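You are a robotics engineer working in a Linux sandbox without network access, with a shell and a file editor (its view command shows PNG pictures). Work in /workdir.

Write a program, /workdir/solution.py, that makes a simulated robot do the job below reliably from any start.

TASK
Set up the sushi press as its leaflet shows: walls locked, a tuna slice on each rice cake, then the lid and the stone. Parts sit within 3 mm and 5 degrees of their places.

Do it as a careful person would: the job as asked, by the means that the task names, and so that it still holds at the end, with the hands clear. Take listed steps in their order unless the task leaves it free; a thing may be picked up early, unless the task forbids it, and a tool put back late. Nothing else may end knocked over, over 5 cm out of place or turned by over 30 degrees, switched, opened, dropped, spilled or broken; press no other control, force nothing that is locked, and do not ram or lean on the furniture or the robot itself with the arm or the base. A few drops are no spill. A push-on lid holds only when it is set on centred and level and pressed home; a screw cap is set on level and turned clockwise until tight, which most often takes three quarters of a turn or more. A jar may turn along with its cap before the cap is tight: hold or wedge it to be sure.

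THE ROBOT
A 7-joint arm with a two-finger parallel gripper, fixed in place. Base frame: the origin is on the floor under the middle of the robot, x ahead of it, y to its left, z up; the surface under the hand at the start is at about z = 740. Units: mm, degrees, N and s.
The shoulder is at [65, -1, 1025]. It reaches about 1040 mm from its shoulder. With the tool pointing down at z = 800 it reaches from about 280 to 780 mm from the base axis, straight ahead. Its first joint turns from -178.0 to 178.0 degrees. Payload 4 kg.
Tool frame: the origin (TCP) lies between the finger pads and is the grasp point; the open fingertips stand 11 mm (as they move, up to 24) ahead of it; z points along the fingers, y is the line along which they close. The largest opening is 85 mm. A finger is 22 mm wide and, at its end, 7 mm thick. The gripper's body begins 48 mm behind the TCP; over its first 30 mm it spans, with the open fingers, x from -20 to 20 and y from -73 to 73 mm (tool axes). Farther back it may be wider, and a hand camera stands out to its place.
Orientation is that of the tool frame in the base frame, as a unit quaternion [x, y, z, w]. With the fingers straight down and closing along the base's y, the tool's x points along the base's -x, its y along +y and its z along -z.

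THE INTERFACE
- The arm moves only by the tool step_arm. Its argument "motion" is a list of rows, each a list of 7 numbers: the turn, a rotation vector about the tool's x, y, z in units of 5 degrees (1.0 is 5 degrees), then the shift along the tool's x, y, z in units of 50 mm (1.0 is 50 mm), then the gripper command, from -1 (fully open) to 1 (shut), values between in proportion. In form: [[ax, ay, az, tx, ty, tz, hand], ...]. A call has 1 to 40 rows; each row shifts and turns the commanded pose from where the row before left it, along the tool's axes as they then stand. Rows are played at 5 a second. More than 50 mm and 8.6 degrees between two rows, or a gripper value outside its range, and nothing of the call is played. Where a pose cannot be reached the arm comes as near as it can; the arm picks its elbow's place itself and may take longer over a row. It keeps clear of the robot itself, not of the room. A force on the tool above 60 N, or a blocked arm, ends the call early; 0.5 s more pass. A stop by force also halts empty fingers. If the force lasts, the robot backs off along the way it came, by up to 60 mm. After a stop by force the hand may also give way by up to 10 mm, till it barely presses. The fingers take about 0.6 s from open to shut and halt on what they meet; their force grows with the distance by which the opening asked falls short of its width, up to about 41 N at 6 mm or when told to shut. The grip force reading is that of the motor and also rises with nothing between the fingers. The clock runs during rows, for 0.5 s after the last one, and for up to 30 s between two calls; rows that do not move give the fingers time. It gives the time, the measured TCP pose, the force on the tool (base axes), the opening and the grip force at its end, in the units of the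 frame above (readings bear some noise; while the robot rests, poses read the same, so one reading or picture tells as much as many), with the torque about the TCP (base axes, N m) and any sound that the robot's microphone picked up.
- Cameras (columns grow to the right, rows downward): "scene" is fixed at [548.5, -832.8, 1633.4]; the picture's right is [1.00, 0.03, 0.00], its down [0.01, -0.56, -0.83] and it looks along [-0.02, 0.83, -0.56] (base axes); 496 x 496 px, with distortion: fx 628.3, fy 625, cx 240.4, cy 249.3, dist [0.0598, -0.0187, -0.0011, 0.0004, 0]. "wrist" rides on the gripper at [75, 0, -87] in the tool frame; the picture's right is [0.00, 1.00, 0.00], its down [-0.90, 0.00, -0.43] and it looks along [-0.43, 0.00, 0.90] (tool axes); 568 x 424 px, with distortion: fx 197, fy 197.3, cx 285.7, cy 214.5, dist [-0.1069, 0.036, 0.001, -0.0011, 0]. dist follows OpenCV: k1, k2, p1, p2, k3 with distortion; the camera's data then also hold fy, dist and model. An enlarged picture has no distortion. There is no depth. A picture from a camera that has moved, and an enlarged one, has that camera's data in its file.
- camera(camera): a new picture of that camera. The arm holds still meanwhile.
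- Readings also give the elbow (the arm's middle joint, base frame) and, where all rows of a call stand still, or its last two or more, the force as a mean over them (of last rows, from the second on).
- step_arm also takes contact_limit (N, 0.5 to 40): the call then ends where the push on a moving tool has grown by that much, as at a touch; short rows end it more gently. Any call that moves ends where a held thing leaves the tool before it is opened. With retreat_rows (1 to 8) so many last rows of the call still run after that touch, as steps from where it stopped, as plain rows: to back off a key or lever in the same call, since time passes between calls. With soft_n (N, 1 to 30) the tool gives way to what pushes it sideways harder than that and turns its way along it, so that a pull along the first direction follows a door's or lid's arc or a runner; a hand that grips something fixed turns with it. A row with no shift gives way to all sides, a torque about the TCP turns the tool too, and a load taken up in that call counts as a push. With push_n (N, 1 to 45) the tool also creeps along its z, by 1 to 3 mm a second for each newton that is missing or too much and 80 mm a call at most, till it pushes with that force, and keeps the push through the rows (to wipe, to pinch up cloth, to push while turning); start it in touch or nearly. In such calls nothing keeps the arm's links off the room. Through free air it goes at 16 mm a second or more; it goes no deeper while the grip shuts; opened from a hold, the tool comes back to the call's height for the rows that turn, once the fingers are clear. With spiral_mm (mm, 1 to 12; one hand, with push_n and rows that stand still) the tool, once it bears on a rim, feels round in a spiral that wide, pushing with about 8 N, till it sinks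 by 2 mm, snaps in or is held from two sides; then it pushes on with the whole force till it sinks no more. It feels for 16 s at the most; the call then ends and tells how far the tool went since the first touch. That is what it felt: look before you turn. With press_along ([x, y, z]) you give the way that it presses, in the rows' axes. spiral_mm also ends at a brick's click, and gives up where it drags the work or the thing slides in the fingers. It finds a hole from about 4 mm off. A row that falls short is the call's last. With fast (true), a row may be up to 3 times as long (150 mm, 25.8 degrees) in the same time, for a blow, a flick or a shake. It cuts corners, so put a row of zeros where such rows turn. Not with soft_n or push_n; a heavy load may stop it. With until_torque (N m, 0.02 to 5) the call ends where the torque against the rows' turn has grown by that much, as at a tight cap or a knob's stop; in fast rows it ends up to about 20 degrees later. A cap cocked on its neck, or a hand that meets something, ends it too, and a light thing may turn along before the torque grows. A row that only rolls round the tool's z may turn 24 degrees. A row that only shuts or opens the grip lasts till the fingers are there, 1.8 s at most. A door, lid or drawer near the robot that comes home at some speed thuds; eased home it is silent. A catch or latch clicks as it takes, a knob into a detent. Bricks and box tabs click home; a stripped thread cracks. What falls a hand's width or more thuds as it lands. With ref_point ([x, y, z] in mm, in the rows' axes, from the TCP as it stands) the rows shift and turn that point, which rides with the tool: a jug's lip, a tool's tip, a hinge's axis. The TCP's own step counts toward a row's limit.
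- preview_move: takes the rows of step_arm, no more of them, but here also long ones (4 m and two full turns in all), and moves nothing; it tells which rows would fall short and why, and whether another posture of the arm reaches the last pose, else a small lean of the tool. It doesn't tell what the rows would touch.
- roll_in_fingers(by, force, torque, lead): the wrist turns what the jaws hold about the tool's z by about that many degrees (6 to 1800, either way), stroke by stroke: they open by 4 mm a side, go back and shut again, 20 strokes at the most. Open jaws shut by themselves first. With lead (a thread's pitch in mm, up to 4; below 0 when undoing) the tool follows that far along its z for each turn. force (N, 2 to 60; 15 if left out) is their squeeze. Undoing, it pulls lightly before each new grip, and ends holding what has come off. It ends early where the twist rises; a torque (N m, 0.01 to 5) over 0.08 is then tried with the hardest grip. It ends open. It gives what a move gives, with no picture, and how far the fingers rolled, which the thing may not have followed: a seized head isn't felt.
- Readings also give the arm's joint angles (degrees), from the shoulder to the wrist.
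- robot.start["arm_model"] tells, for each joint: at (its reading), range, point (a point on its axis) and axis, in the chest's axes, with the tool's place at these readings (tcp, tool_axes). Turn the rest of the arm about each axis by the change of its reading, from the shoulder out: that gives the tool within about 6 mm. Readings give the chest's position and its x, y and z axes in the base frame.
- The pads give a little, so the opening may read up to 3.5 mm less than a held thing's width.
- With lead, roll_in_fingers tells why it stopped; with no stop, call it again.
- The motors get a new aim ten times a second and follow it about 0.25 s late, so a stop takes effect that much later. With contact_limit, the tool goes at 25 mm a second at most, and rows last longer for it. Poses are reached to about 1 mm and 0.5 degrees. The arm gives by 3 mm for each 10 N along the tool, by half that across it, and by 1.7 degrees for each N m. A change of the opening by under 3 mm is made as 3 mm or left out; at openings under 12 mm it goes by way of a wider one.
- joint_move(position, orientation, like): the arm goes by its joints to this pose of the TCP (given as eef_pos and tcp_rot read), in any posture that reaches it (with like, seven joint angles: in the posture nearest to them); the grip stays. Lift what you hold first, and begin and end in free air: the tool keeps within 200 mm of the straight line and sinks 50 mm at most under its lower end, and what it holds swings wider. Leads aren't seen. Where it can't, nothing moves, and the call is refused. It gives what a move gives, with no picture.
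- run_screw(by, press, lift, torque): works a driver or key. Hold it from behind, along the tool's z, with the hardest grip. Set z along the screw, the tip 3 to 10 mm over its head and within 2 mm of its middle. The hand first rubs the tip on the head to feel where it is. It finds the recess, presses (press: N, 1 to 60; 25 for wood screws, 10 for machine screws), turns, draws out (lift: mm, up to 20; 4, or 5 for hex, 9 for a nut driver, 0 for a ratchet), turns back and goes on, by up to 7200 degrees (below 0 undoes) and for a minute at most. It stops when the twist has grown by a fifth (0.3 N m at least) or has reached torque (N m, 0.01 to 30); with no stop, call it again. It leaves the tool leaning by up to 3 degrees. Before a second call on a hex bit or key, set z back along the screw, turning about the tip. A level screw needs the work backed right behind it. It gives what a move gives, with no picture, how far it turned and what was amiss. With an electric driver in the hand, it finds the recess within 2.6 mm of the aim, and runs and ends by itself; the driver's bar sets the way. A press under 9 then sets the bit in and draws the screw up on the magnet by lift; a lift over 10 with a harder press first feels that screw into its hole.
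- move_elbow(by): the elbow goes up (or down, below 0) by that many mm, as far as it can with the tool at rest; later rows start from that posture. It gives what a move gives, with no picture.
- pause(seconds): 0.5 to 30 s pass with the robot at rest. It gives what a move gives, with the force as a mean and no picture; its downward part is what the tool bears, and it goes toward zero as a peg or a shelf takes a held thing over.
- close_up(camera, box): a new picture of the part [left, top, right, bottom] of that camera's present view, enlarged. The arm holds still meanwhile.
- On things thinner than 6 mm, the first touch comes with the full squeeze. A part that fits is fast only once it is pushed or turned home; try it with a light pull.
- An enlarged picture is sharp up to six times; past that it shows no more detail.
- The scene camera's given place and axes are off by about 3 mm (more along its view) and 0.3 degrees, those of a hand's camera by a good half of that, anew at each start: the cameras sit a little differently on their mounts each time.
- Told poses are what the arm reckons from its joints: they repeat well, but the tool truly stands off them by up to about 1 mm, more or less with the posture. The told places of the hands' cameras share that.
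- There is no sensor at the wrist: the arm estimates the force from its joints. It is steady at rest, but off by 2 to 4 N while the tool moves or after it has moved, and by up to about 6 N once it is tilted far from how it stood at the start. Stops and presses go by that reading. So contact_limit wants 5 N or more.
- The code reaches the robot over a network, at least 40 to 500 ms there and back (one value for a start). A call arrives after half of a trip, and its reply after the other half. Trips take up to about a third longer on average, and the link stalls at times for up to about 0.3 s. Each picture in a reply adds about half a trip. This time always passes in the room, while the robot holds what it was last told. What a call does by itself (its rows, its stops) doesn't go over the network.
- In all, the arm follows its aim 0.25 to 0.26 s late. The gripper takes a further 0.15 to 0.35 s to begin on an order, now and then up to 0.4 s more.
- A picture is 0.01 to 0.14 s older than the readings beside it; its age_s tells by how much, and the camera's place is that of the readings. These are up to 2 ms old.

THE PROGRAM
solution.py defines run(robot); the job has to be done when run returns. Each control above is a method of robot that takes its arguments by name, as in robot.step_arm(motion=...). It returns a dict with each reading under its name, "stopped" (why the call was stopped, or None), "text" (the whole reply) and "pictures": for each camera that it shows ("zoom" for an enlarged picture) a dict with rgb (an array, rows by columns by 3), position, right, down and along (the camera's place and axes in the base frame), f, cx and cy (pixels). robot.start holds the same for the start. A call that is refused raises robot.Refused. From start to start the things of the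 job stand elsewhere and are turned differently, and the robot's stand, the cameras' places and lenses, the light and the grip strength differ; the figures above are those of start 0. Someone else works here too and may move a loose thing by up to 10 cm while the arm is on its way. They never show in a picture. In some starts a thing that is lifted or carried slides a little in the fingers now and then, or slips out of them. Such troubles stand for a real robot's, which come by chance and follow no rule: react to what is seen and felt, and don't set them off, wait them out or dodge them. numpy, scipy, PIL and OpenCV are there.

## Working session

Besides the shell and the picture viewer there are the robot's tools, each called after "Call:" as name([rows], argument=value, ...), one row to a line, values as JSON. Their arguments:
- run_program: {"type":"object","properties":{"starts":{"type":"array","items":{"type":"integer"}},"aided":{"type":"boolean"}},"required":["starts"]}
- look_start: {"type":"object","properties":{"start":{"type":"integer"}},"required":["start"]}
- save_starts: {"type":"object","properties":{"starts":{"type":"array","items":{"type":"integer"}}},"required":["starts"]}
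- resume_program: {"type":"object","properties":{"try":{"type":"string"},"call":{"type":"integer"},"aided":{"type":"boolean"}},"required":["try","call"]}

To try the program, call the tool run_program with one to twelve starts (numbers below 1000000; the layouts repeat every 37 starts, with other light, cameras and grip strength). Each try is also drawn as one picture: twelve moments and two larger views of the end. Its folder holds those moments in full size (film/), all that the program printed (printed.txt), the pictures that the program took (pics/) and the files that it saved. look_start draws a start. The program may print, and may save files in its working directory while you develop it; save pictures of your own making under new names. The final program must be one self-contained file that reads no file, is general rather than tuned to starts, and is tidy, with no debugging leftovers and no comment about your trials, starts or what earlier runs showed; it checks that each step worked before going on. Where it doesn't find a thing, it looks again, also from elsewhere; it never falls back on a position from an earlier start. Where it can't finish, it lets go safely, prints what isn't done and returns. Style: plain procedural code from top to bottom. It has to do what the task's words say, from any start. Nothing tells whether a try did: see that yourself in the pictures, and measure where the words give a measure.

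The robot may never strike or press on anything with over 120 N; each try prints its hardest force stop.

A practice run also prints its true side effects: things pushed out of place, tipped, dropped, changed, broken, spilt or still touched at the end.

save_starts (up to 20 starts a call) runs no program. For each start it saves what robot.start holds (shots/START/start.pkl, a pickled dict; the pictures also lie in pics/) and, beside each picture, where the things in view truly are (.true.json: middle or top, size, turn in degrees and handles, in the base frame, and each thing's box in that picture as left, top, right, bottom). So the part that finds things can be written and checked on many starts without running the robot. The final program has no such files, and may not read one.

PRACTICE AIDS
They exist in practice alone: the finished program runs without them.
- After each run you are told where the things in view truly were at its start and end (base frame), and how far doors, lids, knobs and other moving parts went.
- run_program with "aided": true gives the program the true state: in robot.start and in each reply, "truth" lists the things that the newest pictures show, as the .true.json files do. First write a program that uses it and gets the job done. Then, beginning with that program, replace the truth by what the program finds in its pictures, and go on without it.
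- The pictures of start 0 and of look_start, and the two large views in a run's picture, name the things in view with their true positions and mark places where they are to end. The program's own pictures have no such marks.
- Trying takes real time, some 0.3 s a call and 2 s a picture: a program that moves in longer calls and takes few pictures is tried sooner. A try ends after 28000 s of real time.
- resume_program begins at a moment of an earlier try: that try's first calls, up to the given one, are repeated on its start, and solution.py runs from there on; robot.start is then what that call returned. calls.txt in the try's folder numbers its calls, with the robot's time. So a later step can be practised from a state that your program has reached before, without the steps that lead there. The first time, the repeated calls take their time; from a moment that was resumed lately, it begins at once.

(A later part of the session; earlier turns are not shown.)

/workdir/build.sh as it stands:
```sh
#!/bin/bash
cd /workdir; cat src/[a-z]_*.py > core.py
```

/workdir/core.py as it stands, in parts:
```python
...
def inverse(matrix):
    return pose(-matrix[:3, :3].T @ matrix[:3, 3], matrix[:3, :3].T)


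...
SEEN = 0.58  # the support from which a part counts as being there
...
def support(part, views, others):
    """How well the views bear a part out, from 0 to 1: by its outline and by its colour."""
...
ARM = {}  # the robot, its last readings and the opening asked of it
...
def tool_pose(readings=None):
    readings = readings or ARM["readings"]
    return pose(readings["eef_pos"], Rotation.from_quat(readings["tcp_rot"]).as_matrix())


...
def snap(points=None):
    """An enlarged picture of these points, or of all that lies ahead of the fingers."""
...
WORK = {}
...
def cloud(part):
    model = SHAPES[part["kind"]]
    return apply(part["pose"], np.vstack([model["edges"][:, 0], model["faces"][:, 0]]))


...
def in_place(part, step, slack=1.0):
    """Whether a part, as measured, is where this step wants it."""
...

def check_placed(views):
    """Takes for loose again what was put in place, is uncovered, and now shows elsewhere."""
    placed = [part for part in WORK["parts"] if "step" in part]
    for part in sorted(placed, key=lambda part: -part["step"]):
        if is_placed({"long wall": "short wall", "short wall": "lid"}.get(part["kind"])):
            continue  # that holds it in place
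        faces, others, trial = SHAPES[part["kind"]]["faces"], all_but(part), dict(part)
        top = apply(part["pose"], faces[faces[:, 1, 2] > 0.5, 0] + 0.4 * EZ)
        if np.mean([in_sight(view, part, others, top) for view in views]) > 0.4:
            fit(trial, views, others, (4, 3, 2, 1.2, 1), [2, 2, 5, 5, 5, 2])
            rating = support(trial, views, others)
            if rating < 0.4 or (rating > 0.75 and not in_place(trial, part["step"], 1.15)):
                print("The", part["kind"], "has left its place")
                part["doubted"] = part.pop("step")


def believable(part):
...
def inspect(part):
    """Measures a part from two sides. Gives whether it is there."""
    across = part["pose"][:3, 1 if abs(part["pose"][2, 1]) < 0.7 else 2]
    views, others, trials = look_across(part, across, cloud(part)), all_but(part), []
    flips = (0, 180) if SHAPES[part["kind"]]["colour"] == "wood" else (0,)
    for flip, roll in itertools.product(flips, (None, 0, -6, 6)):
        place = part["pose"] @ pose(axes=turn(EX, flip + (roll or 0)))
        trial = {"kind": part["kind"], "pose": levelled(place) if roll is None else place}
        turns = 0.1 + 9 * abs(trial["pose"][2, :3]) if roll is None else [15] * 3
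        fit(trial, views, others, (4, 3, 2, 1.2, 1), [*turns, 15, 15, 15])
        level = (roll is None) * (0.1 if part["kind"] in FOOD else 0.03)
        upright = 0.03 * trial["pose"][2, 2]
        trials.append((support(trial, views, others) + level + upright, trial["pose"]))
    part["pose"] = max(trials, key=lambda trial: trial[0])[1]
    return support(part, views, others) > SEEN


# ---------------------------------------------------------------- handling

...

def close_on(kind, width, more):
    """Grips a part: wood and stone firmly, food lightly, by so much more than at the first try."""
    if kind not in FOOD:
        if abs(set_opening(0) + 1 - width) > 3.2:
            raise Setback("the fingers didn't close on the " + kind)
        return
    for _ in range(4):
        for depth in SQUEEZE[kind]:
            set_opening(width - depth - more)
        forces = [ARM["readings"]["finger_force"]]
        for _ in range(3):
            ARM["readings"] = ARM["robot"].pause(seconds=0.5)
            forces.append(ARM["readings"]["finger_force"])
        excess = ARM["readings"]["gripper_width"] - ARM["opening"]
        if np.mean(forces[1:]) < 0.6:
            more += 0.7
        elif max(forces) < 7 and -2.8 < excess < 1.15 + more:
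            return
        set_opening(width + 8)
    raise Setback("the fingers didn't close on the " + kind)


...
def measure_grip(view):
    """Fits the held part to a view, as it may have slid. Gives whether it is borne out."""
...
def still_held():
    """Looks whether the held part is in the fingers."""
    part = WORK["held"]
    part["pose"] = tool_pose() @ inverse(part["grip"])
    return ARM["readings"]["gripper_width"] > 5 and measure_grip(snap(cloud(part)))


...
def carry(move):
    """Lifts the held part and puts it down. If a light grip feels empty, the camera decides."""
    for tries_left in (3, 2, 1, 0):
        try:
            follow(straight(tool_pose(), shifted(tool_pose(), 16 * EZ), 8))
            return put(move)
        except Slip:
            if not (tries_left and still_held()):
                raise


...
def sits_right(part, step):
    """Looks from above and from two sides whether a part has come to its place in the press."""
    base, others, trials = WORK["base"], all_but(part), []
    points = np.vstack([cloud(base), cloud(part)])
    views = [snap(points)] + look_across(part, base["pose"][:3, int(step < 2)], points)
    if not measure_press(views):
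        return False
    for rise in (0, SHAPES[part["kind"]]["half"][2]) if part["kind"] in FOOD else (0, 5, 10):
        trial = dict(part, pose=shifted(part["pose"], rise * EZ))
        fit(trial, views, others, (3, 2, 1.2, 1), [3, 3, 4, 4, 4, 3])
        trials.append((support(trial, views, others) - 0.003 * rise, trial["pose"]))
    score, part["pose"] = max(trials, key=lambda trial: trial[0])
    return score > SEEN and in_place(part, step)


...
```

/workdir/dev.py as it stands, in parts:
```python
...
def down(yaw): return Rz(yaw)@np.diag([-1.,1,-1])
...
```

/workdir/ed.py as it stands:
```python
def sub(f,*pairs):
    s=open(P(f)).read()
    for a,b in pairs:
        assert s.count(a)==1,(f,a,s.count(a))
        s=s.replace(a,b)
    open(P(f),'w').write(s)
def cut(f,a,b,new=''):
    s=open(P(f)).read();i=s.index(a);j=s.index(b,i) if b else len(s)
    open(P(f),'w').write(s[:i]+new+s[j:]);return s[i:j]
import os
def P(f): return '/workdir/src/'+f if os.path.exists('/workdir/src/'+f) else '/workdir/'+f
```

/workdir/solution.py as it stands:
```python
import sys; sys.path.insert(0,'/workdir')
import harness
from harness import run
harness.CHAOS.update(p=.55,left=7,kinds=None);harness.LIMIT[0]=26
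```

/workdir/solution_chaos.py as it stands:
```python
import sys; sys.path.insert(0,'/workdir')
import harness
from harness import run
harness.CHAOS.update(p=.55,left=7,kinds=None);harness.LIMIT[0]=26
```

```bash
cd /workdir && cp core.py backup_v8.py && python - <<'E'
from ed import *
sub('g_work.py',
('''def close_on(kind, width, more):''','''def grip_forces():
    """Three readings of the grip's force, half a second apart."""
    forces = []
    for _ in range(3):
        ARM["readings"] = ARM["robot"].pause(seconds=0.5)
        forces.append(ARM["readings"]["finger_force"])
    return forces


def close_on(kind, width, more):'''),
('''        forces = [ARM["readings"]["finger_force"]]
        for _ in range(3):
            ARM["readings"] = ARM["robot"].pause(seconds=0.5)
            forces.append(ARM["readings"]["finger_force"])
        excess''','''        forces = [ARM["readings"]["finger_force"], *grip_forces()]
        excess'''),
('''    """Looks whether the held part is in the fingers."""
    part = WORK["held"]
    part["pose"] = tool_pose() @ inverse(part["grip"])
    return ARM["readings"]["gripper_width"] > 5 and measure_grip(snap(cloud(part)))
''','''    """Whether the held part is both felt and seen in the fingers."""
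    part = WORK["held"]
    part["pose"] = tool_pose() @ inverse(part["grip"])
    felt = np.mean(grip_forces()) > 0.22 and ARM["readings"]["gripper_width"] > 5
    return felt and measure_grip(snap(cloud(part)))
'''),
('''    """Lifts the held part and puts it down. If a light grip feels empty, the camera decides."""''',
 '''    """Lifts the held part and puts it down; goes on after a slip if the part is still held."""'''),
('''    """Measures a part from two sides. Gives whether it is there."""''',
 '''    """Measures a part from two sides. Gives whether it is there, and isn't another one."""'''),
('''    part["pose"] = max(trials, key=lambda trial: trial[0])[1]
    return support(part, views, others) > SEEN
''','''    part["pose"] = max(trials, key=lambda trial: trial[0])[1]
    return support(part, views, others) > SEEN and all(
        np.linalg.norm((other["pose"] - part["pose"])[:3, 3]) > 6
        for other in others if other["kind"] == part["kind"])
'''),
('''    """Looks from above and from two sides whether a part has come to its place in the press."""''',
 '''    """Looks from above and two sides whether a part is in its place, and the earlier ones too."""'''),
('''    return score > SEEN and in_place(part, step)
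''','''    return score > SEEN and in_place(part, step) and check_placed(views)
'''),
('''    """Takes for loose again what was put in place, is uncovered, and now shows elsewhere."""''',
 '''    """Whether all that was put in place, and is uncovered, is still there. Doubts what isn't."""'''),
('''                part["doubted"] = part.pop("step")
''','''                part["doubted"] = part.pop("step")
    return all("step" in part for part in placed)
'''),
('''    check_placed(views)
    if any("doubted" in part for part in WORK["parts"]):
        take_stock''','''    if not check_placed(views):
        take_stock'''),
)
E
./build.sh; awk 'length>100' core.py; wc -l core.py; cp solution_chaos.py solution.py; python -c "import core"
```

```text
1733 core.py
```

Call:
run_program(starts=[145,146,147,148,149,150])

```text
start 145: the program ran to its end; ended at 1149 s after 810 calls; force stops 0; side effects: none; picture: runs/042_start145/film.png
truly, at the start (base frame, mm): press base middle [517.0, 216.0, 752.0], turned -49.0 degrees; long press wall middle [393.0, 624.0, 746.0], turned -32.0 degrees; short press wall middle [334.0, 481.0, 772.0], turned -47.0 degrees; long press wall middle [408.0, 468.0, 772.0], turned -47.0 degrees; short press wall middle [417.0, 394.0, 772.0], turned -47.0 degrees; rice cake middle [678.0, 98.0, 754.0], turned -68.0 degrees; tuna slice middle [709.0, 24.0, 749.0], turned -68.0 degrees; rice cake middle [745.0, 125.0, 754.0], turned -68.0 degrees; tuna slice middle [775.0, 51.0, 749.0], turned -68.0 degrees; rice cake middle [812.0, 153.0, 754.0], turned -68.0 degrees; tuna slice middle [842.0, 79.0, 749.0], turned -68.0 degrees; press lid middle [222.0, 443.0, 765.0], turned -116.0 degrees; press stone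 middle [340.0, 287.0, 770.0], turned 72.0 degrees; sushi plate middle [760.0, 88.0, 744.0], turned -68.0 degrees; draining board middle [368.0, 431.0, 747.0], turned -47.0 degrees
truly, at the end (base frame, mm): press base middle [517.0, 216.0, 752.0], turned -49.0 degrees; long press wall middle [542.0, 237.0, 780.0], turned -49.0 degrees; short press wall middle [572.0, 155.0, 780.0], turned -138.0 degrees; long press wall middle [494.0, 195.0, 780.0], turned 132.0 degrees; short press wall middle [464.0, 277.0, 780.0], turned 41.0 degrees; tuna slice middle [486.0, 254.0, 789.0], turned -49.0 degrees; press lid middle [518.0, 216.0, 812.0], turned -48.0 degrees; press stone middle [518.0, 216.0, 833.0], turned -48.0 degrees; draining board middle [368.0, 431.0, 747.0], turned -47.0 degrees
[179] Trying again: the held thing left the tool
[485] Trying again: the rice cake isn't where it was
[542] Trying again: the held thing left the tool
[650] Trying again: the held thing left the tool
[802] Trying again: the held thing left the tool
[905] Trying again: the held thing left the tool
[1001] Trying again: the held thing left the tool

start 146: the program ran to its end; ended at 1184 s after 959 calls; force stops 0; side effects: none; picture: runs/042_start146/film.png
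truly, at the start (base frame, mm): press base middle [543.0, 302.0, 752.0], turned -160.0 degrees; long press wall middle [471.0, 578.0, 772.0], turned -53.0 degrees; short press wall middle [356.0, 458.0, 772.0], turned 36.0 degrees; long press wall middle [434.0, 551.0, 772.0], turned -53.0 degrees; short press wall middle [434.0, 476.0, 772.0], turned -53.0 degrees; rice cake middle [624.0, 130.0, 754.0], turned -71.0 degrees; tuna slice middle [651.0, 54.0, 749.0], turned -71.0 degrees; rice cake middle [692.0, 154.0, 754.0], turned -71.0 degrees; tuna slice middle [718.0, 78.0, 749.0], turned -71.0 degrees; rice cake middle [760.0, 178.0, 754.0], turned -71.0 degrees; tuna slice middle [786.0, 102.0, 749.0], turned -71.0 degrees; press lid middle [290.0, 571.0, 765.0], turned -51.0 degrees; press stone middle [341.0, 359.0, 769.0], turned -75.0 degrees
truly, at the end (base frame, mm): press base middle [543.0, 302.0, 752.0], turned -160.0 degrees; long press wall middle [533.0, 331.0, 780.0], turned 20.0 degrees; short press wall middle [467.0, 274.0, 780.0], turned 110.0 degrees; long press wall middle [554.0, 271.0, 780.0], turned -160.0 degrees; short press wall middle [620.0, 329.0, 780.0], turned -70.0 degrees; press lid middle [543.0, 301.0, 812.0], turned 20.0 degrees; press stone middle [544.0, 301.0, 833.0], turned -161.0 degrees; sushi plate middle [706.0, 118.0, 744.0], turned -70.0 degrees; draining board middle [391.0, 519.0, 747.0], turned -53.0 degrees
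[103] Trying again: the held thing left the tool
[182] Trying again: the long wall had to be drawn clear
[252] Trying again: the held thing left the tool
[304] Trying again: the held thing left the tool
[547] Trying again: the held thing left the tool
[698] Trying again: stopped in row 16: the held thing left the tool; the commanded pose is now t
[774] Trying again: the fingers met something beside the rice cake
[931] Trying again: the held thing left the tool
[1048] Trying again: the held thing left the tool

start 147: the program ran to its end; ended at 1084 s after 955 calls; force stops 0; side effects: none; picture: runs/042_start147/film.png
truly, at the start (base frame, mm): press base middle [455.0, 309.0, 752.0], turned -118.0 degrees; long press wall middle [322.0, 526.0, 772.0], turned -47.0 degrees; short press wall middle [215.0, 508.0, 772.0], turned -47.0 degrees; long press wall middle [289.0, 496.0, 772.0], turned -47.0 degrees; short press wall middle [298.0, 421.0, 772.0], turned -47.0 degrees; rice cake middle [547.0, 99.0, 754.0], turned -50.0 degrees; tuna slice middle [599.0, 38.0, 749.0], turned -50.0 degrees; rice cake middle [602.0, 146.0, 754.0], turned -50.0 degrees; tuna slice middle [653.0, 85.0, 749.0], turned -50.0 degrees; rice cake middle [657.0, 193.0, 754.0], turned -50.0 degrees; tuna slice middle [708.0, 132.0, 749.0], turned -50.0 degrees; press lid middle [164.0, 408.0, 765.0], turned -89.0 degrees; press stone middle [257.0, 348.0, 770.0], turned 43.0 degrees; draining board middle [249.0, 458.0, 747.0], turned -47.0 degrees; sushi plate middle [628.0, 116.0, 744.0], turned -50.0 degrees
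truly, at the end (base frame, mm): press base middle [456.0, 309.0, 752.0], turned -118.0 degrees; long press wall middle [484.0, 295.0, 780.0], turned -118.0 degrees; short press wall middle [494.0, 382.0, 780.0], turned 152.0 degrees; long press wall middle [428.0, 325.0, 780.0], turned -118.0 degrees; short press wall middle [419.0, 238.0, 780.0], turned -28.0 degrees; tuna slice middle [480.0, 354.0, 789.0], turned -28.0 degrees; press lid middle [455.0, 309.0, 812.0], turned -118.0 degrees; press stone middle [456.0, 311.0, 833.0], turned 62.0 degrees; draining board middle [255.0, 461.0, 747.0], turned -47.0 degrees; sushi plate middle [628.0, 116.0, 744.0], turned -50.0 degrees
[126] Trying again: the held thing left the tool
[290] Trying again: stopped in row 14: the held thing left the tool; the commanded pose is now t
[504] Trying again: stopped in row 7: the held thing left the tool; the commanded pose is now th
[547] Trying again: the held thing left the tool
[628] Trying again: stopped in row 3: the held thing left the tool; the commanded pose is now th
[674] Trying again: the held thing left the tool
[723] Trying again: the rice cake had to be pushed along
[763] Trying again: stopped in row 6: the held thing left the tool; the commanded pose is now th
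[846] Trying again: the held thing left the tool
[960] Trying again: the held thing left the tool
[1012] Trying again: the lid isn't where it was

start 148: the program ran to its end; ended at 1228 s after 874 calls; force stops 0; side effects: none; picture: runs/042_start148/film.png
truly, at the start (base frame, mm): press base middle [359.0, 315.0, 752.0], turned -129.0 degrees; long press wall middle [259.0, 648.0, 772.0], turned -45.0 degrees; short press wall middle [150.0, 608.0, 770.0], turned 128.0 degrees; long press wall middle [270.0, 541.0, 772.0], turned -46.0 degrees; short press wall middle [433.0, 511.0, 746.0], turned 114.0 degrees; rice cake middle [491.0, 114.0, 754.0], turned -41.0 degrees; tuna slice middle [551.0, 62.0, 749.0], turned -41.0 degrees; rice cake middle [538.0, 168.0, 754.0], turned -41.0 degrees; tuna slice middle [598.0, 116.0, 749.0], turned -41.0 degrees; rice cake middle [585.0, 223.0, 754.0], turned -41.0 degrees; tuna slice middle [645.0, 171.0, 749.0], turned -41.0 degrees; press lid middle [91.0, 522.0, 765.0], turned -30.0 degrees; press stone middle [219.0, 358.0, 770.0], turned 100.0 degrees; sushi plate middle [568.0, 142.0, 744.0], turned -41.0 degrees; draining board middle [231.0, 503.0, 747.0], turned -46.0 degrees
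truly, at the end (base frame, mm): press base middle [359.0, 314.0, 752.0], turned -129.0 degrees; long press wall middle [385.0, 295.0, 780.0], turned -129.0 degrees; short press wall middle [308.0, 252.0, 780.0], turned -39.0 degrees; long press wall middle [335.0, 335.0, 780.0], turned -129.0 degrees; short press wall middle [411.0, 378.0, 780.0], turned 141.0 degrees; press lid middle [360.0, 317.0, 812.0], turned -129.0 degrees; press stone middle [360.0, 316.0, 833.0], turned 51.0 degrees; draining board middle [231.0, 503.0, 747.0], turned -46.0 degrees; sushi plate middle [568.0, 142.0, 744.0], turned -41.0 degrees
[321] Trying again: the held thing left the tool
[364] Trying again: the fingers met something beside the short wall
[536] Trying again: the held thing left the tool
[643] Trying again: the held thing left the tool
[757] Trying again: the held thing left the tool
[856] Trying again: the held thing left the tool
[963] Trying again: the held thing left the tool
[1146] Trying again: the held thing left the tool

start 149: the program ran to its end; ended at 917 s after 862 calls; force stops 0; side effects: none; picture: runs/042_start149/film.png
truly, at the start (base frame, mm): press base middle [476.0, 390.0, 752.0], turned -48.0 degrees; long press wall middle [294.0, 577.0, 772.0], turned -47.0 degrees; short press wall middle [188.0, 559.0, 772.0], turned -47.0 degrees; long press wall middle [261.0, 546.0, 772.0], turned -47.0 degrees; short press wall middle [269.0, 472.0, 772.0], turned -47.0 degrees; rice cake middle [494.0, 118.0, 754.0], turned -66.0 degrees; tuna slice middle [527.0, 46.0, 749.0], turned -66.0 degrees; rice cake middle [560.0, 148.0, 754.0], turned -66.0 degrees; tuna slice middle [593.0, 75.0, 749.0], turned -66.0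 degrees; rice cake middle [625.0, 178.0, 754.0], turned -66.0 degrees; tuna slice middle [658.0, 105.0, 749.0], turned -66.0 degrees; press lid middle [61.0, 507.0, 765.0], turned 125.0 degrees; press stone middle [254.0, 390.0, 770.0], turned -14.0 degrees; sushi plate middle [576.0, 112.0, 744.0], turned -66.0 degrees; draining board middle [221.0, 509.0, 747.0], turned -47.0 degrees; box leaflet middle [567.0, 694.0, 873.0], turned -45.0 degrees
truly, at the end (base frame, mm): press base middle [476.0, 390.0, 752.0], turned -48.0 degrees; long press wall middle [501.0, 411.0, 780.0], turned -48.0 degrees; short press wall middle [423.0, 450.0, 780.0], turned -138.0 degrees; long press wall middle [453.0, 368.0, 780.0], turned -49.0 degrees; short press wall middle [530.0, 328.0, 780.0], turned -138.0 degrees; press lid middle [476.0, 390.0, 812.0], turned 132.0 degrees; press stone middle [477.0, 390.0, 833.0], turned 132.0 degrees; draining board middle [221.0, 508.0, 747.0], turned -47.0 degrees; sushi plate middle [576.0, 112.0, 744.0], turned -66.0 degrees
[96] Trying again: the held thing left the tool
[175] Trying again: the held thing left the tool
[405] Trying again: the held thing left the tool
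[534] Trying again: the fingers didn't close on the tuna slice
[574] Trying again: the held thing left the tool
[615] Trying again: the tuna slice had to be pushed along
[640] Trying again: the tuna slice had to be pushed along
[679] Trying again: the held thing left the tool
[756] Trying again: the held thing left the tool
[832] Trying again: the held thing left the tool

start 150: the program ran to its end; ended at 860 s after 831 calls; force stops 0; side effects: none; picture: runs/042_start150/film.png
truly, at the start (base frame, mm): press base middle [575.0, 243.0, 752.0], turned -17.0 degrees; long press wall middle [476.0, 540.0, 772.0], turned -45.0 degrees; short press wall middle [308.0, 556.0, 770.0], turned 126.0 degrees; long press wall middle [444.0, 508.0, 772.0], turned -45.0 degrees; short press wall middle [591.0, 472.0, 764.0], turned -128.0 degrees; rice cake middle [666.0, 54.0, 754.0], turned -42.0 degrees; tuna slice middle [725.0, 0.0, 749.0], turned -42.0 degrees; rice cake middle [714.0, 107.0, 754.0], turned -42.0 degrees; tuna slice middle [773.0, 53.0, 749.0], turned -42.0 degrees; rice cake middle [763.0, 160.0, 754.0], turned -42.0 degrees; tuna slice middle [822.0, 107.0, 749.0], turned -42.0 degrees; press lid middle [230.0, 481.0, 762.0], turned -130.0 degrees; press stone middle [391.0, 327.0, 770.0], turned 56.0 degrees; draining board middle [405.0, 469.0, 747.0], turned -45.0 degrees; grinder nut middle [190.0, 699.0, 893.0], turned -45.0 degrees; grinder head middle [190.0, 699.0, 865.0], turned -45.0 degrees
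truly, at the end (base frame, mm): press base middle [576.0, 243.0, 752.0], turned -17.0 degrees; long press wall middle [586.0, 274.0, 780.0], turned -17.0 degrees; short press wall middle [499.0, 267.0, 780.0], turned -107.0 degrees; long press wall middle [567.0, 212.0, 780.0], turned -17.0 degrees; short press wall middle [654.0, 220.0, 780.0], turned 73.0 degrees; press lid middle [576.0, 243.0, 812.0], turned 163.0 degrees; press stone middle [577.0, 243.0, 833.0], turned -17.0 degrees; draining board middle [405.0, 469.0, 747.0], turned -45.0 degrees; sushi plate middle [744.0, 80.0, 744.0], turned -42.0 degrees
[125] Trying again: the held thing left the tool
[168] Trying again: the held thing left the tool
[231] Trying again: the short wall doesn't go into its place
[406] Trying again: the short wall doesn't show in the fingers
[532] Trying again: the held thing left the tool
[612] Trying again: the held thing left the tool
[655] Trying again: the held thing left the tool
[683] Trying again: the fingers met something beside the tuna slice
[781] Trying again: the held thing left the tool
```

```bash
cd /workdir && grep -h "SITS" runs/042_start148/log.txt | cut -c1-150; tail -22 runs/042_start148/log.txt | cut -c1-200; grep -n '"lid"' src/b_shapes.py; grep -h "SITS 10" runs/04*/log.txt | cut -c1-120
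```

```text
[ 128.2] SITS 0 long wall True rel [ 0.26 31.83 29.31] rot [-0.15 -0.11 -0.34] s0.96 
[ 169.1] SITS 1 long wall True rel [  0.28 -31.96  28.74] rot [ 0.02 -0.02  0.13] s0.96 
[ 292.6] SITS 2 short wall True rel [81.75  0.26 28.97] rot [ 0.01 -0.13 89.52] s0.95 
[ 502.5] SITS 3 short wall True rel [-81.39   0.22  29.05] rot [-0.17 -0.11 89.89] s0.97 
[ 609.0] SITS 4 rice cake True rel [-0.1   0.17 22.66] rot [-0.56 -0.32 89.57] s0.83 
[ 722.8] SITS 5 rice cake True rel [50.26  0.9  22.51] rot [  0.09   0.08 179.75] s0.89 
[ 821.2] SITS 6 rice cake True rel [-47.95  -0.38  22.69] rot [0.05 0.29 0.02] s0.93 
[ 926.9] SITS 7 tuna slice True rel [-0.02  0.2  38.54] rot [-0.05  0.01 -0.18] s0.98 
[1023.8] SITS 8 tuna slice True rel [50.26 -0.55 38.32] rot [ 0.04  0.14 -0.97] s0.98 
[1071.5] SITS 9 tuna slice True rel [-48.96   0.02  39.03] rot [ 0.12  0.11 89.62] s0.98 
[1114.9] SITS 10 lid True rel [-0.33 -0.39 60.53] rot [ 0.7   0.02 -0.32] s0.88 
[1225.0] SITS 11 stone True rel [ 0.53  0.27 82.25] rot [  -0.05   -0.19 -179.94] s0.95 
[1146.5] STILL False
Trying again: the held thing left the tool
[1150.6] STILL False
[1152.0]   opening 14.0 -> 13.9 0.0
[1164.8]   press True [360.07 314.57 752.12] yaw 50.56 tilt 0.01 s0.87
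[1164.8] look_near [347.81 319.57 869.57] cpu 34
       base [360.07 314.57 752.12] yaw 50.56 tilt 0.01 s0.90
       stone [350.13 325.63 834.63] yaw -125.46 tilt 1.03 s0.94
[1164.8] missing []
[1200.0] inspect stone True [350.42 325.6  834.78] yaw -125.05 tilt 0.00 s0.93
[1200.0] plan True cpu 0.0 cost 2.4 lack 0.7 width 46 open 64 release 58 lift 0.0 grip [-0.    0.   22.34] from [ 48. 436. 857.  -0.   0.   7.] to [ 46. 435. 856.   0.   0.   4.]
[1207.5]   feel short -0.19 side [ 0.95 -0.58  0.18] F [0.4, -1.0, -1.4] 
[1207.5]   hover [350.35 325.82 834.75] yaw -125.15 tilt 0.00 s0.91  joints [ 52.  30.   5. 105.  -4.  45.  10.]
[1209.5]   opening 0 -> 46.1 27.8
[1212.7]   in hand True s0.91  slid(tool) [0.14 0.14 0.59] [ 0.   -0.03  0.06] w 46.1 f 27.6 joints [ 50.  27.   6. 102.  -4.  51.   8.]
[1212.7]   press True [359.93 315.55 751.92] yaw 50.62 tilt 0.00 s0.82
[1216.4]   feel short 0.13 side [-0.23 -0.25 -0.14] F [0.3, -1.0, -3.8] 
[1217.7]   opening 58.0 -> 58.8 0.1
[1225.0]   press True [359.82 314.99 752.12] yaw 50.62 tilt 0.01 s0.85
[1225.0] SITS 11 stone True rel [ 0.53  0.27 82.25] rot [  -0.05   -0.19 -179.94] s0.95 
[1227.8] end; open []
[1227.8] end; real 1104 s cpu 124 s, pictures 176, rss 403 MB
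53:    "lid": shape(mirrored((-74, 74), (-25, 25), (-17, -1))
[ 555.3] SITS 10 lid True rel [-0.03  0.42 59.49] rot [   0.11    0.05 -179.98] s0.82 
[ 582.5] SITS 10 lid True rel [ 0.3  -0.63 60.42] rot [   0.52   -0.45 -179.81] s0.92 
[ 569.4] SITS 10 lid True rel [-0.06  0.89 60.58] rot [-0.6  -0.21  0.35] s0.85 
[ 528.8] SITS 10 lid True rel [-0.22 -0.55 59.82] rot [ 0.4   0.09 -0.16] s0.90 
[ 510.1] SITS 10 lid True rel [-0.94 -0.44 60.59] rot [ 0.05  0.05 -0.36] s0.94 
[ 505.0] SITS 10 lid True rel [-0.42 -0.35 59.97] rot [ 0.   -0.46  0.25] s0.83 
[1033.3] SITS 10 lid True rel [-0.54 -0.1  59.71] rot [  -0.28    0.14 -179.94] s0.83 
[1048.9] SITS 10 lid True rel [-1.1   0.1  61.17] rot [ 0.86 -0.21 -0.14] s0.89 
[1445.4] SITS 10 lid True rel [-0.18 -0.35 59.97] rot [  0.65  -0.05 179.84] s0.88 
[1205.8] SITS 10 lid True rel [-0.26 -0.25 59.82] rot [ 0.12  0.02 -0.27] s0.88 
[1041.6] SITS 10 lid True rel [-0.95 -0.12 60.93] rot [  -0.31   -1.03 -179.8 ] s0.89 
[1550.8] SITS 10 lid True rel [-0.02 -0.7  61.48] rot [   0.46   -0.15 -179.67] s0.84 
[1107.0] SITS 10 lid True rel [ 0.39  0.15 60.08] rot [ 0.64 -0.05  0.29] s0.86 
[1146.8] SITS 10 lid True rel [-0.05  0.13 59.79] rot [  -0.49   -0.48 -179.79] s0.91 
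[1054.0] SITS 10 lid True rel [-1.04  0.36 60.13] rot [-0.11 -0.03 -0.22] s0.84 
[1114.9] SITS 10 lid True rel [-0.33 -0.39 60.53] rot [ 0.7   0.02 -0.32] s0.88 
[ 875.2] SITS 10 lid True rel [ 0.34 -0.36 60.69] rot [ 0.6  -0.28  0.03] s0.88 
[ 829.1] SITS 10 lid True rel [ 0.    0.37 60.29] rot [ -0.12   0.19 179.87] s0.84 
```

```bash
cd /workdir && cat src/a_head.py src/b_shapes.py src/c_fit.py
```

```text
"""Sets up the sushi press: long walls, short walls, rice, tuna, lid, stone.

The parts are found and measured by fitting their shapes to pictures of the hand's camera.
A pose is a 4 x 4 matrix in the base frame; lengths are in mm and angles in degrees.
"""
import functools
import itertools
import re

import cv2
import numpy as np
from scipy.spatial import ConvexHull, KDTree
from scipy.spatial.transform import Rotation

TABLE = 740.0
EX, EY, EZ = np.eye(3)


# ---------------------------------------------------------------- poses

def turn(axis, angle):
    """Rotation matrix of a turn about a unit axis."""
    return Rotation.from_rotvec(np.radians(angle) * np.asarray(axis, float)).as_matrix()


def pose(place=(0, 0, 0), axes=np.eye(3)):
    matrix = np.eye(4)
    matrix[:3, :3], matrix[:3, 3] = axes, place
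    return matrix


def inverse(matrix):
    return pose(-matrix[:3, :3].T @ matrix[:3, 3], matrix[:3, :3].T)


def apply(matrix, points):
    return np.asarray(points, float) @ matrix[:3, :3].T + matrix[:3, 3]


def shifted(matrix, by):
    return pose(matrix[:3, 3] + by, matrix[:3, :3])


def unit(vectors):
    return vectors / (np.linalg.norm(vectors, axis=-1, keepdims=True) + 1e-12)


def turn_between(start, end):
    """Rotation vector, in base axes, that takes one pose's axes to the other's."""
    return np.degrees(Rotation.from_matrix(end[:3, :3] @ start[:3, :3].T).as_rotvec())


def nudged(matrix, change):
    """The pose turned about its origin by change[:3] and shifted by change[3:]."""
    axes = Rotation.from_rotvec(np.radians(change[:3])).as_matrix() @ matrix[:3, :3]
    return pose(matrix[:3, 3] + change[3:], 1.5 * axes - 0.5 * axes @ axes.T @ axes)  # kept square


def levelled(place):
    """The pose with the axis that is nearest to the vertical turned right into it."""
    axis = place[:3, abs(place[2, :3]).argmax()]
    tilt = np.degrees(np.arcsin(np.cross(axis, EZ) * np.sign(axis[2])))
    return nudged(place, np.r_[tilt, 0, 0, 0])


def heading(vector):
    return np.degrees(np.arctan2(vector[1], vector[0]))


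def wrapped(angle):
    return (angle + 180) % 360 - 180


# ---------------------------------------------------------------- shapes

def mirrored(x, y, z):
    """A box, given by its three spans, together with its mirror images in x and y."""
    spans = {(tuple(sorted(sx * v for v in x)), tuple(sorted(sy * v for v in y)), z)
             for sx in (1, -1) for sy in (1, -1)}
    return [np.array(span, float).T for span in sorted(spans)]


def within(boxes, points, margin=0.0):
    """Which points lie in one of the boxes, each given by its low and high corner."""
    points = points[..., None, :]
    return ((points > boxes[:, 0] - margin) & (points < boxes[:, 1] + margin)).all(-1).any(-1)


def spread(low, high, step, inset):
    count = max(1, int(round((high - low - 2 * inset) / step)))
    return low + inset + (np.arange(count) + 0.5) * (high - low - 2 * inset) / count


def shape(boxes, radius, colour):
    """A solid made of boxes, with points along its outer edges and on its faces."""
    boxes = np.array(boxes)
    edges, faces = [], []
    for box, k in itertools.product(boxes, range(3)):
        i, j = (k + 1) % 3, (k + 2) % 3
        ek, ei, ej = np.eye(3)[[k, i, j]]
        for si, sj, t in itertools.product((0, 1), (0, 1), spread(*box[:, k], 4, radius)):
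            point = ek * t + ei * box[si, i] + ej * box[sj, j]
            a, b = ei * (2 * si - 1), ej * (2 * sj - 1)
            if not within(boxes, point + 0.3 * np.array([a + b, a - b, b - a])).any():
                edges.append((point, ek, a, b))
        for side, u, v in itertools.product((0, 1), spread(*box[:, i], 8, 1),
                                            spread(*box[:, j], 8, 1)):
            point, normal = ek * box[side, k] + ei * u + ej * v, ek * (2 * side - 1)
            if not within(boxes, point + 0.3 * normal):
                faces.append((point, normal))
    return {"boxes": boxes, "half": boxes[:, 1].max(0), "radius": radius, "colour": colour,
            "edges": np.array(edges), "faces": np.array(faces)}


SHAPES = {
    "base": shape(mirrored((-110, 110), (-60, 60), (-12, 4))
                  + mirrored((-74.4, 74.4), (-25.4, 25.4), (4, 12))
                  + mirrored((-74.4, 74.4), (38.6, 47.4), (4, 12)), 1.0, "wood"),
    "long wall": shape(mirrored((-102, 102), (-6, 6), (-24, 0))
                       + mirrored((-74.4, 74.4), (-6, 6), (0, 24))
                       + mirrored((87.6, 102), (-6, 6), (0, 24)), 0.6, "wood"),
    "short wall": shape(mirrored((-50, 50), (-6, 6), (0, 24))
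                        + mirrored((-25.4, 25.4), (-6, 6), (-24, 0))
                        + mirrored((38.6, 50), (-6, 6), (-24, 0)), 0.6, "wood"),
    "lid": shape(mirrored((-74, 74), (-25, 25), (-17, -1))
                 + mirrored((40, 56), (-20, 20), (-1, 17)), 1.0, "wood"),
    "stone": shape(mirrored((-37, 37), (-23, 23), (-22.5, 22.5)), 5.2, "grey"),
    "rice cake": shape(mirrored((-23.5, 23.5), (-23.5, 23.5), (-10, 10)), 3.6, "rice"),
    "tuna slice": shape(mirrored((-23, 23), (-23, 23), (-5.5, 5.5)), 0.0, "tuna"),
}
# A slice is measured by the red field on its top.
SHAPES["tuna slice"]["edges"] = np.array([
    edge for edge in shape(mirrored((-19.5, 19.5), (-19.5, 19.5), (5, 5.5)), 0, "")["edges"]
    if edge[0, 2] == 5.5])


def inner_points(kind):
    """Points a little way under a part's surface."""
    return SHAPES[kind]["faces"][:, 0] - 4 * SHAPES[kind]["faces"][:, 1]


def corners(boxes):
    return np.vstack([list(itertools.product(*box.T)) for box in boxes])


def fingertip(width):
    """How far the fingertips stand ahead of the TCP at this opening."""
    return np.sqrt(57.5 ** 2 - (width / 2 - 5.7) ** 2) - 33.0


def hand_boxes(width):
    """The fingers, their links and the gripper's body, in the tool frame."""
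    tip, gap = fingertip(width), width / 2
    return np.array(mirrored((-11, 11), (gap, gap + 8), (tip - 7, tip))
                    + mirrored((-11, 11), (gap, gap + 14), (tip - 37, tip - 7))
                    + mirrored((-19.5, 19.5), (gap - 1, gap + 31), (tip - 52, tip - 37))
                    + mirrored((-20, 20), (min(gap, 8), max(gap + 31, 66)), (-80, tip - 52))
                    + mirrored((-20, 20), (-38, 38), (-80, -55))
                    + mirrored((-38, 38), (-45, 45), (-150, -80)))


# ---------------------------------------------------------------- fitting shapes to pictures

MOUNT = np.zeros(6)  # how the hand's camera sits off its told place, in its own axes
TINT = {}  # the table's colour as each camera sees it


def told_camera(picture):
    axes = np.array([picture[name] for name in ("right", "down", "along")]).T
    return pose(picture["position"], Rotation.from_matrix(axes).as_matrix())


def make_view(picture, tool=None, width=None):
    """A picture without distortion, with its camera's data and the hand's state."""
    rgb, f, cx, cy = picture["rgb"], picture["f"], picture["cx"], picture["cy"]
    if "dist" in picture:
        lens = np.array([[f, 0, cx], [0, picture["fy"], cy], [0, 0, 1]])
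        plain = np.array([[f, 0, cx], [0, f, cy], [0, 0, 1]])
        rgb = cv2.undistort(rgb, lens, np.array(picture["dist"], float), None, plain)
    return {"rgb": cv2.GaussianBlur(rgb.astype(np.float32), (0, 0), 0.8), "f": f,
            "centre": np.array([cx, cy]), "told": told_camera(picture),
            "tool": tool, "width": width}


def camera_of(view):
    return view["told"] if view["tool"] is None else view["told"] @ nudged(np.eye(4), MOUNT)


def project(view, points):
    """Pixels of points, and the points in the camera's frame."""
    local = apply(inverse(camera_of(view)), points)
    return view["centre"] + view["f"] * local[..., :2] / np.maximum(local[..., 2:], 1), local


def in_picture(view, pixels, border=2):
    size = np.array(view["rgb"].shape[1::-1])
    return ((pixels > border) & (pixels < size - 1 - border)).all(-1)


def sample(image, pixels):
    """Values of an image at a two-dimensional array of pixels."""
    return cv2.remap(image, pixels.astype(np.float32), None, cv2.INTER_LINEAR,
                     borderMode=cv2.BORDER_REPLICATE)


def ramp(value, zero, one):
    return np.clip((value - zero) / (one - zero), 0, 1)


def log_colour(rgb):
    """Redness, yellowness and lightness, as logarithms."""
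    return np.log(rgb + 4) @ np.array([[1, 0, 1 / 3], [-1, 1, 1 / 3], [0, -1, 1 / 3]], np.float32)


def learn_tint(views):
    """Takes the commonest grey in one camera's views as the colour of the table."""
    pixels = np.vstack([log_colour(view["rgb"][::4, ::4]).reshape(-1, 3) for view in views])
    greys = pixels[(np.hypot(*pixels[:, :2].T) < 0.22) & (pixels[:, 2] > np.log(50))]
    tint = np.median(greys, 0)
    for _ in range(4):
        tint = np.median(greys[np.argsort(np.hypot(*(greys - tint)[:, :2].T))[:len(greys) // 3]], 0)
    TINT[views[0]["tool"] is None] = tint


def colour_match(view, rgb, colour, in_light=False):
    """How well pixels go with a colour, from 0 to 1. Lightness counts only for things in_light."""
    red, yellow, light = np.moveaxis(log_colour(rgb) - TINT[view["tool"] is None], -1, 0)
    burnt = ramp(rgb[..., 1], 240, 250)  # overexposure leaves a trace of yellow at most
    if colour == "wood":
        trace = ramp(rgb[..., 1] - rgb[..., 2], 6, 14) if in_light else 0.8
        match = ramp(yellow, 0.08, 0.14) if in_light else ramp(yellow, 0.06, 0.115)
        match *= ramp(red - 0.75 * yellow, 0.08, 0) * ramp(red, -0.12, -0.05)
        return np.maximum(match, burnt * trace)
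    if colour == "tuna":
        glare = ramp(light, 0.2, 0.35) * ramp(yellow, 0.1, 0.05) * (not in_light)
        return np.maximum(ramp(red - 1.5 * abs(yellow), 0.05, 0.2), glare)
    if colour == "rice":
        pale = ramp(abs(red - 0.04), 0.2, 0.12) * ramp(abs(yellow - 0.04), 0.24, 0.14)
        creamy = 0.7 * ramp(yellow, 0.02, 0.05) * ramp(red, 0.01, 0.03) * ramp(light, -0.9, -0.5)
        bright = np.maximum(ramp(light, 0.1, 0.25), creamy)
        match = pale * bright * ramp(yellow, 0.17, 0.11) if in_light else pale
        return np.maximum(match, burnt * ramp(rgb[..., 2], 230, 245))
    plain = ramp(np.hypot(red, yellow), 0.11, 0.06)
    if colour == "table":
        return plain * ramp(light, -0.9, -0.6)
    return plain * ramp(light, 0.1, -0.1) if in_light else ramp(np.hypot(red, yellow), 0.2, 0.1)


def shaded(boxes, place, eye, points, margin=0.0):
    """Which points are hidden from the eye by a solid that stands at this place."""
    back = inverse(place)
    eye = apply(back, eye)
    rays = (apply(back, points) - eye)[:, None, :] + 1e-9
    low, high = (boxes[:, 0] - margin - eye) / rays, (boxes[:, 1] + margin - eye) / rays
    enter, leave = np.minimum(low, high).max(-1), np.maximum(low, high).min(-1)
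    return ((enter < leave) & (enter < 1) & (leave > 0)).any(-1)


def in_sight(view, part, others, points):
    """Which points on a part show in the picture."""
    eye = camera_of(view)[:3, 3]
    seen = in_picture(view, project(view, points)[0], 4)
    seen &= ~shaded(SHAPES[part["kind"]]["boxes"], part["pose"], eye, points)
    for other in others:
        if other is not part and seen.any():
            seen[seen] = ~shaded(SHAPES[other["kind"]]["boxes"], other["pose"], eye, points[seen])
    if view["tool"] is not None:
        seen &= ~shaded(hand_boxes(view["width"]), view["tool"], eye, points, 0.5)
    return seen


def edges_in(view, part, others):
    """The part's edge points in sight: places, directions, worth and indices.

    In the picture, the part lies to the right of each direction.
    """
    model, place = SHAPES[part["kind"]], part["pose"]
    points = apply(place, model["edges"][:, 0])
    along, a, b = (model["edges"][:, k] @ place[:3, :3].T for k in (1, 2, 3))
    to_eye = unit(camera_of(view)[:3, 3] - points)
    facing = np.sort([(to_eye * a).sum(1), (to_eye * b).sum(1)], axis=0)
    outline = facing[0] < 0.0
    weight = np.where(outline, np.where(facing[1] > 0.1, 1.0, 0.3), 0.3 * (facing[0] > 0.1))
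    seen = (facing[1] > 0) & (weight > 0) & in_sight(view, part, others, points + 0.4 * (a + b))
    outward = unit(np.cross(along, to_eye))
    side = np.sign((outward * (a + b)).sum(1, keepdims=True))
    outward, along = side * outward, -side * along
    outward[~outline] = unit(a + b)[~outline]
    points = points + model["radius"] * (outward - a - b)
    points -= (model["edges"][:, 0] * part.get("squash", 0)) @ place[:3, :3].T
    return points[seen], along[seen], weight[seen], np.nonzero(seen)[0]


def match_edges(view, points, along, colour, reach):
    """Looks across each edge for the best step in the picture, up to reach (mm) away.

    Gives the distance to it, its strength, and the direction in which the edge point has to
    go to close that distance, all at the point's depth.
    """
    pixels, local = project(view, points)
    tangent = unit(project(view, points + 0.1 * along)[0] - pixels)
    normal = tangent[:, ::-1] * [1, -1]
    scale = local[:, 2] / view["f"]
    count = int(np.clip(reach / np.median(scale), 2.5, 40) * 2)
    steps = np.arange(-count - 2, count + 3) / 2
    line = pixels[:, None] + steps[None, :, None] * normal[:, None]
    profile = sum(sample(view["rgb"], line + k * tangent[:, None]) for k in (-1.5, 0, 1.5)) / 3
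    slope = profile[:, 2:] - profile[:, :-2]
    bright = slope.mean(-1)
    strength = np.sqrt(bright ** 2 + 3 * ((slope - bright[..., None]) ** 2).sum(-1))
    strength /= profile.mean((1, 2))[:, None] + 20
    before, here, after = strength[:, :-2], strength[:, 1:-1], strength[:, 2:]
    inside = sample(view["rgb"], line[:, 2:-2] - 2.5 * normal[:, None])
    sure = 0.25 + 0.75 * colour_match(view, inside, colour)
    worth = here * sure * (here >= before) * (here >= after)
    worth *= np.exp(-(2.4 * steps[2:-2] / count) ** 2)
    best = (np.arange(len(points)), worth.argmax(1))
    bend = np.minimum(before[best] - 2 * here[best] + after[best], -1e-9)
    found = steps[2:-2][best[1]] + np.clip((before[best] - after[best]) / bend / 4, -0.25, 0.25)
    pull = np.c_[normal, -(normal * local[:, :2]).sum(1) / local[:, 2]]
    return found * scale, (here * sure)[best] * (worth[best] > 0), pull, local


def fit(part, views, others=(), reaches=(6, 4, 2.5, 1.5, 1.2), stiff=None, calibrate=False):
    """Moves a part's pose, and on request the camera's mount, onto the edges in the views.

    stiff tells how far the pose may be off its present one, as spreads of the three turns
    and three shifts in the part's own axes.
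    """
    first, colour = part["pose"], SHAPES[part["kind"]]["colour"]
    prior = np.kron(np.eye(2), first[:3, :3].T) / np.array(stiff or [15] * 3 + [15] * 3)[:, None]
    mount_prior = np.diag(1 / np.array([0.2] * 3 + [2.0] * 3)) * (1 if calibrate else 1e4)
    mount_goal = np.zeros(6) if calibrate else MOUNT.copy()
    for reach in reaches:
        rows, gaps, weights = [], [], []
        for view in views:
            points, along, weight, _ = edges_in(view, part, others)
            if len(points) < 4:
                continue
            gap, strength, pull, local = match_edges(view, points, along, colour, reach)
            way = pull @ camera_of(view)[:3, :3].T
            lever = np.radians(np.cross(points - part["pose"][:3, 3], way))
            rows.append(np.c_[lever, way, -np.radians(np.cross(local, pull)), -pull])
            gaps.append(gap)
            weights.append(0.1 * np.clip(strength / 0.06, 0, 1) ** 2 * weight)
        if not rows:
            return
        rows, gaps, weights = np.vstack(rows), np.concatenate(gaps), np.concatenate(weights)
        held = np.block([[prior, np.zeros((6, 6))], [np.zeros((6, 6)), mount_prior]])
        home = np.r_[turn_between(part["pose"], first), first[:3, 3] - part["pose"][:3, 3],
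                     mount_goal - MOUNT]
        change = np.zeros(12)
        for spread_mm in reach * np.array([0.8, 0.5, 0.35, 0.35]):
            trust = weights / (1 + ((gaps - rows @ change) / spread_mm) ** 2) ** 2 / spread_mm
            change = np.linalg.solve((rows.T * trust) @ rows + held.T @ held,
                                     (rows.T * trust) @ gaps + held.T @ held @ home)
        part["pose"] = nudged(part["pose"], change[:6])
        MOUNT[:] += change[6:] * calibrate
```

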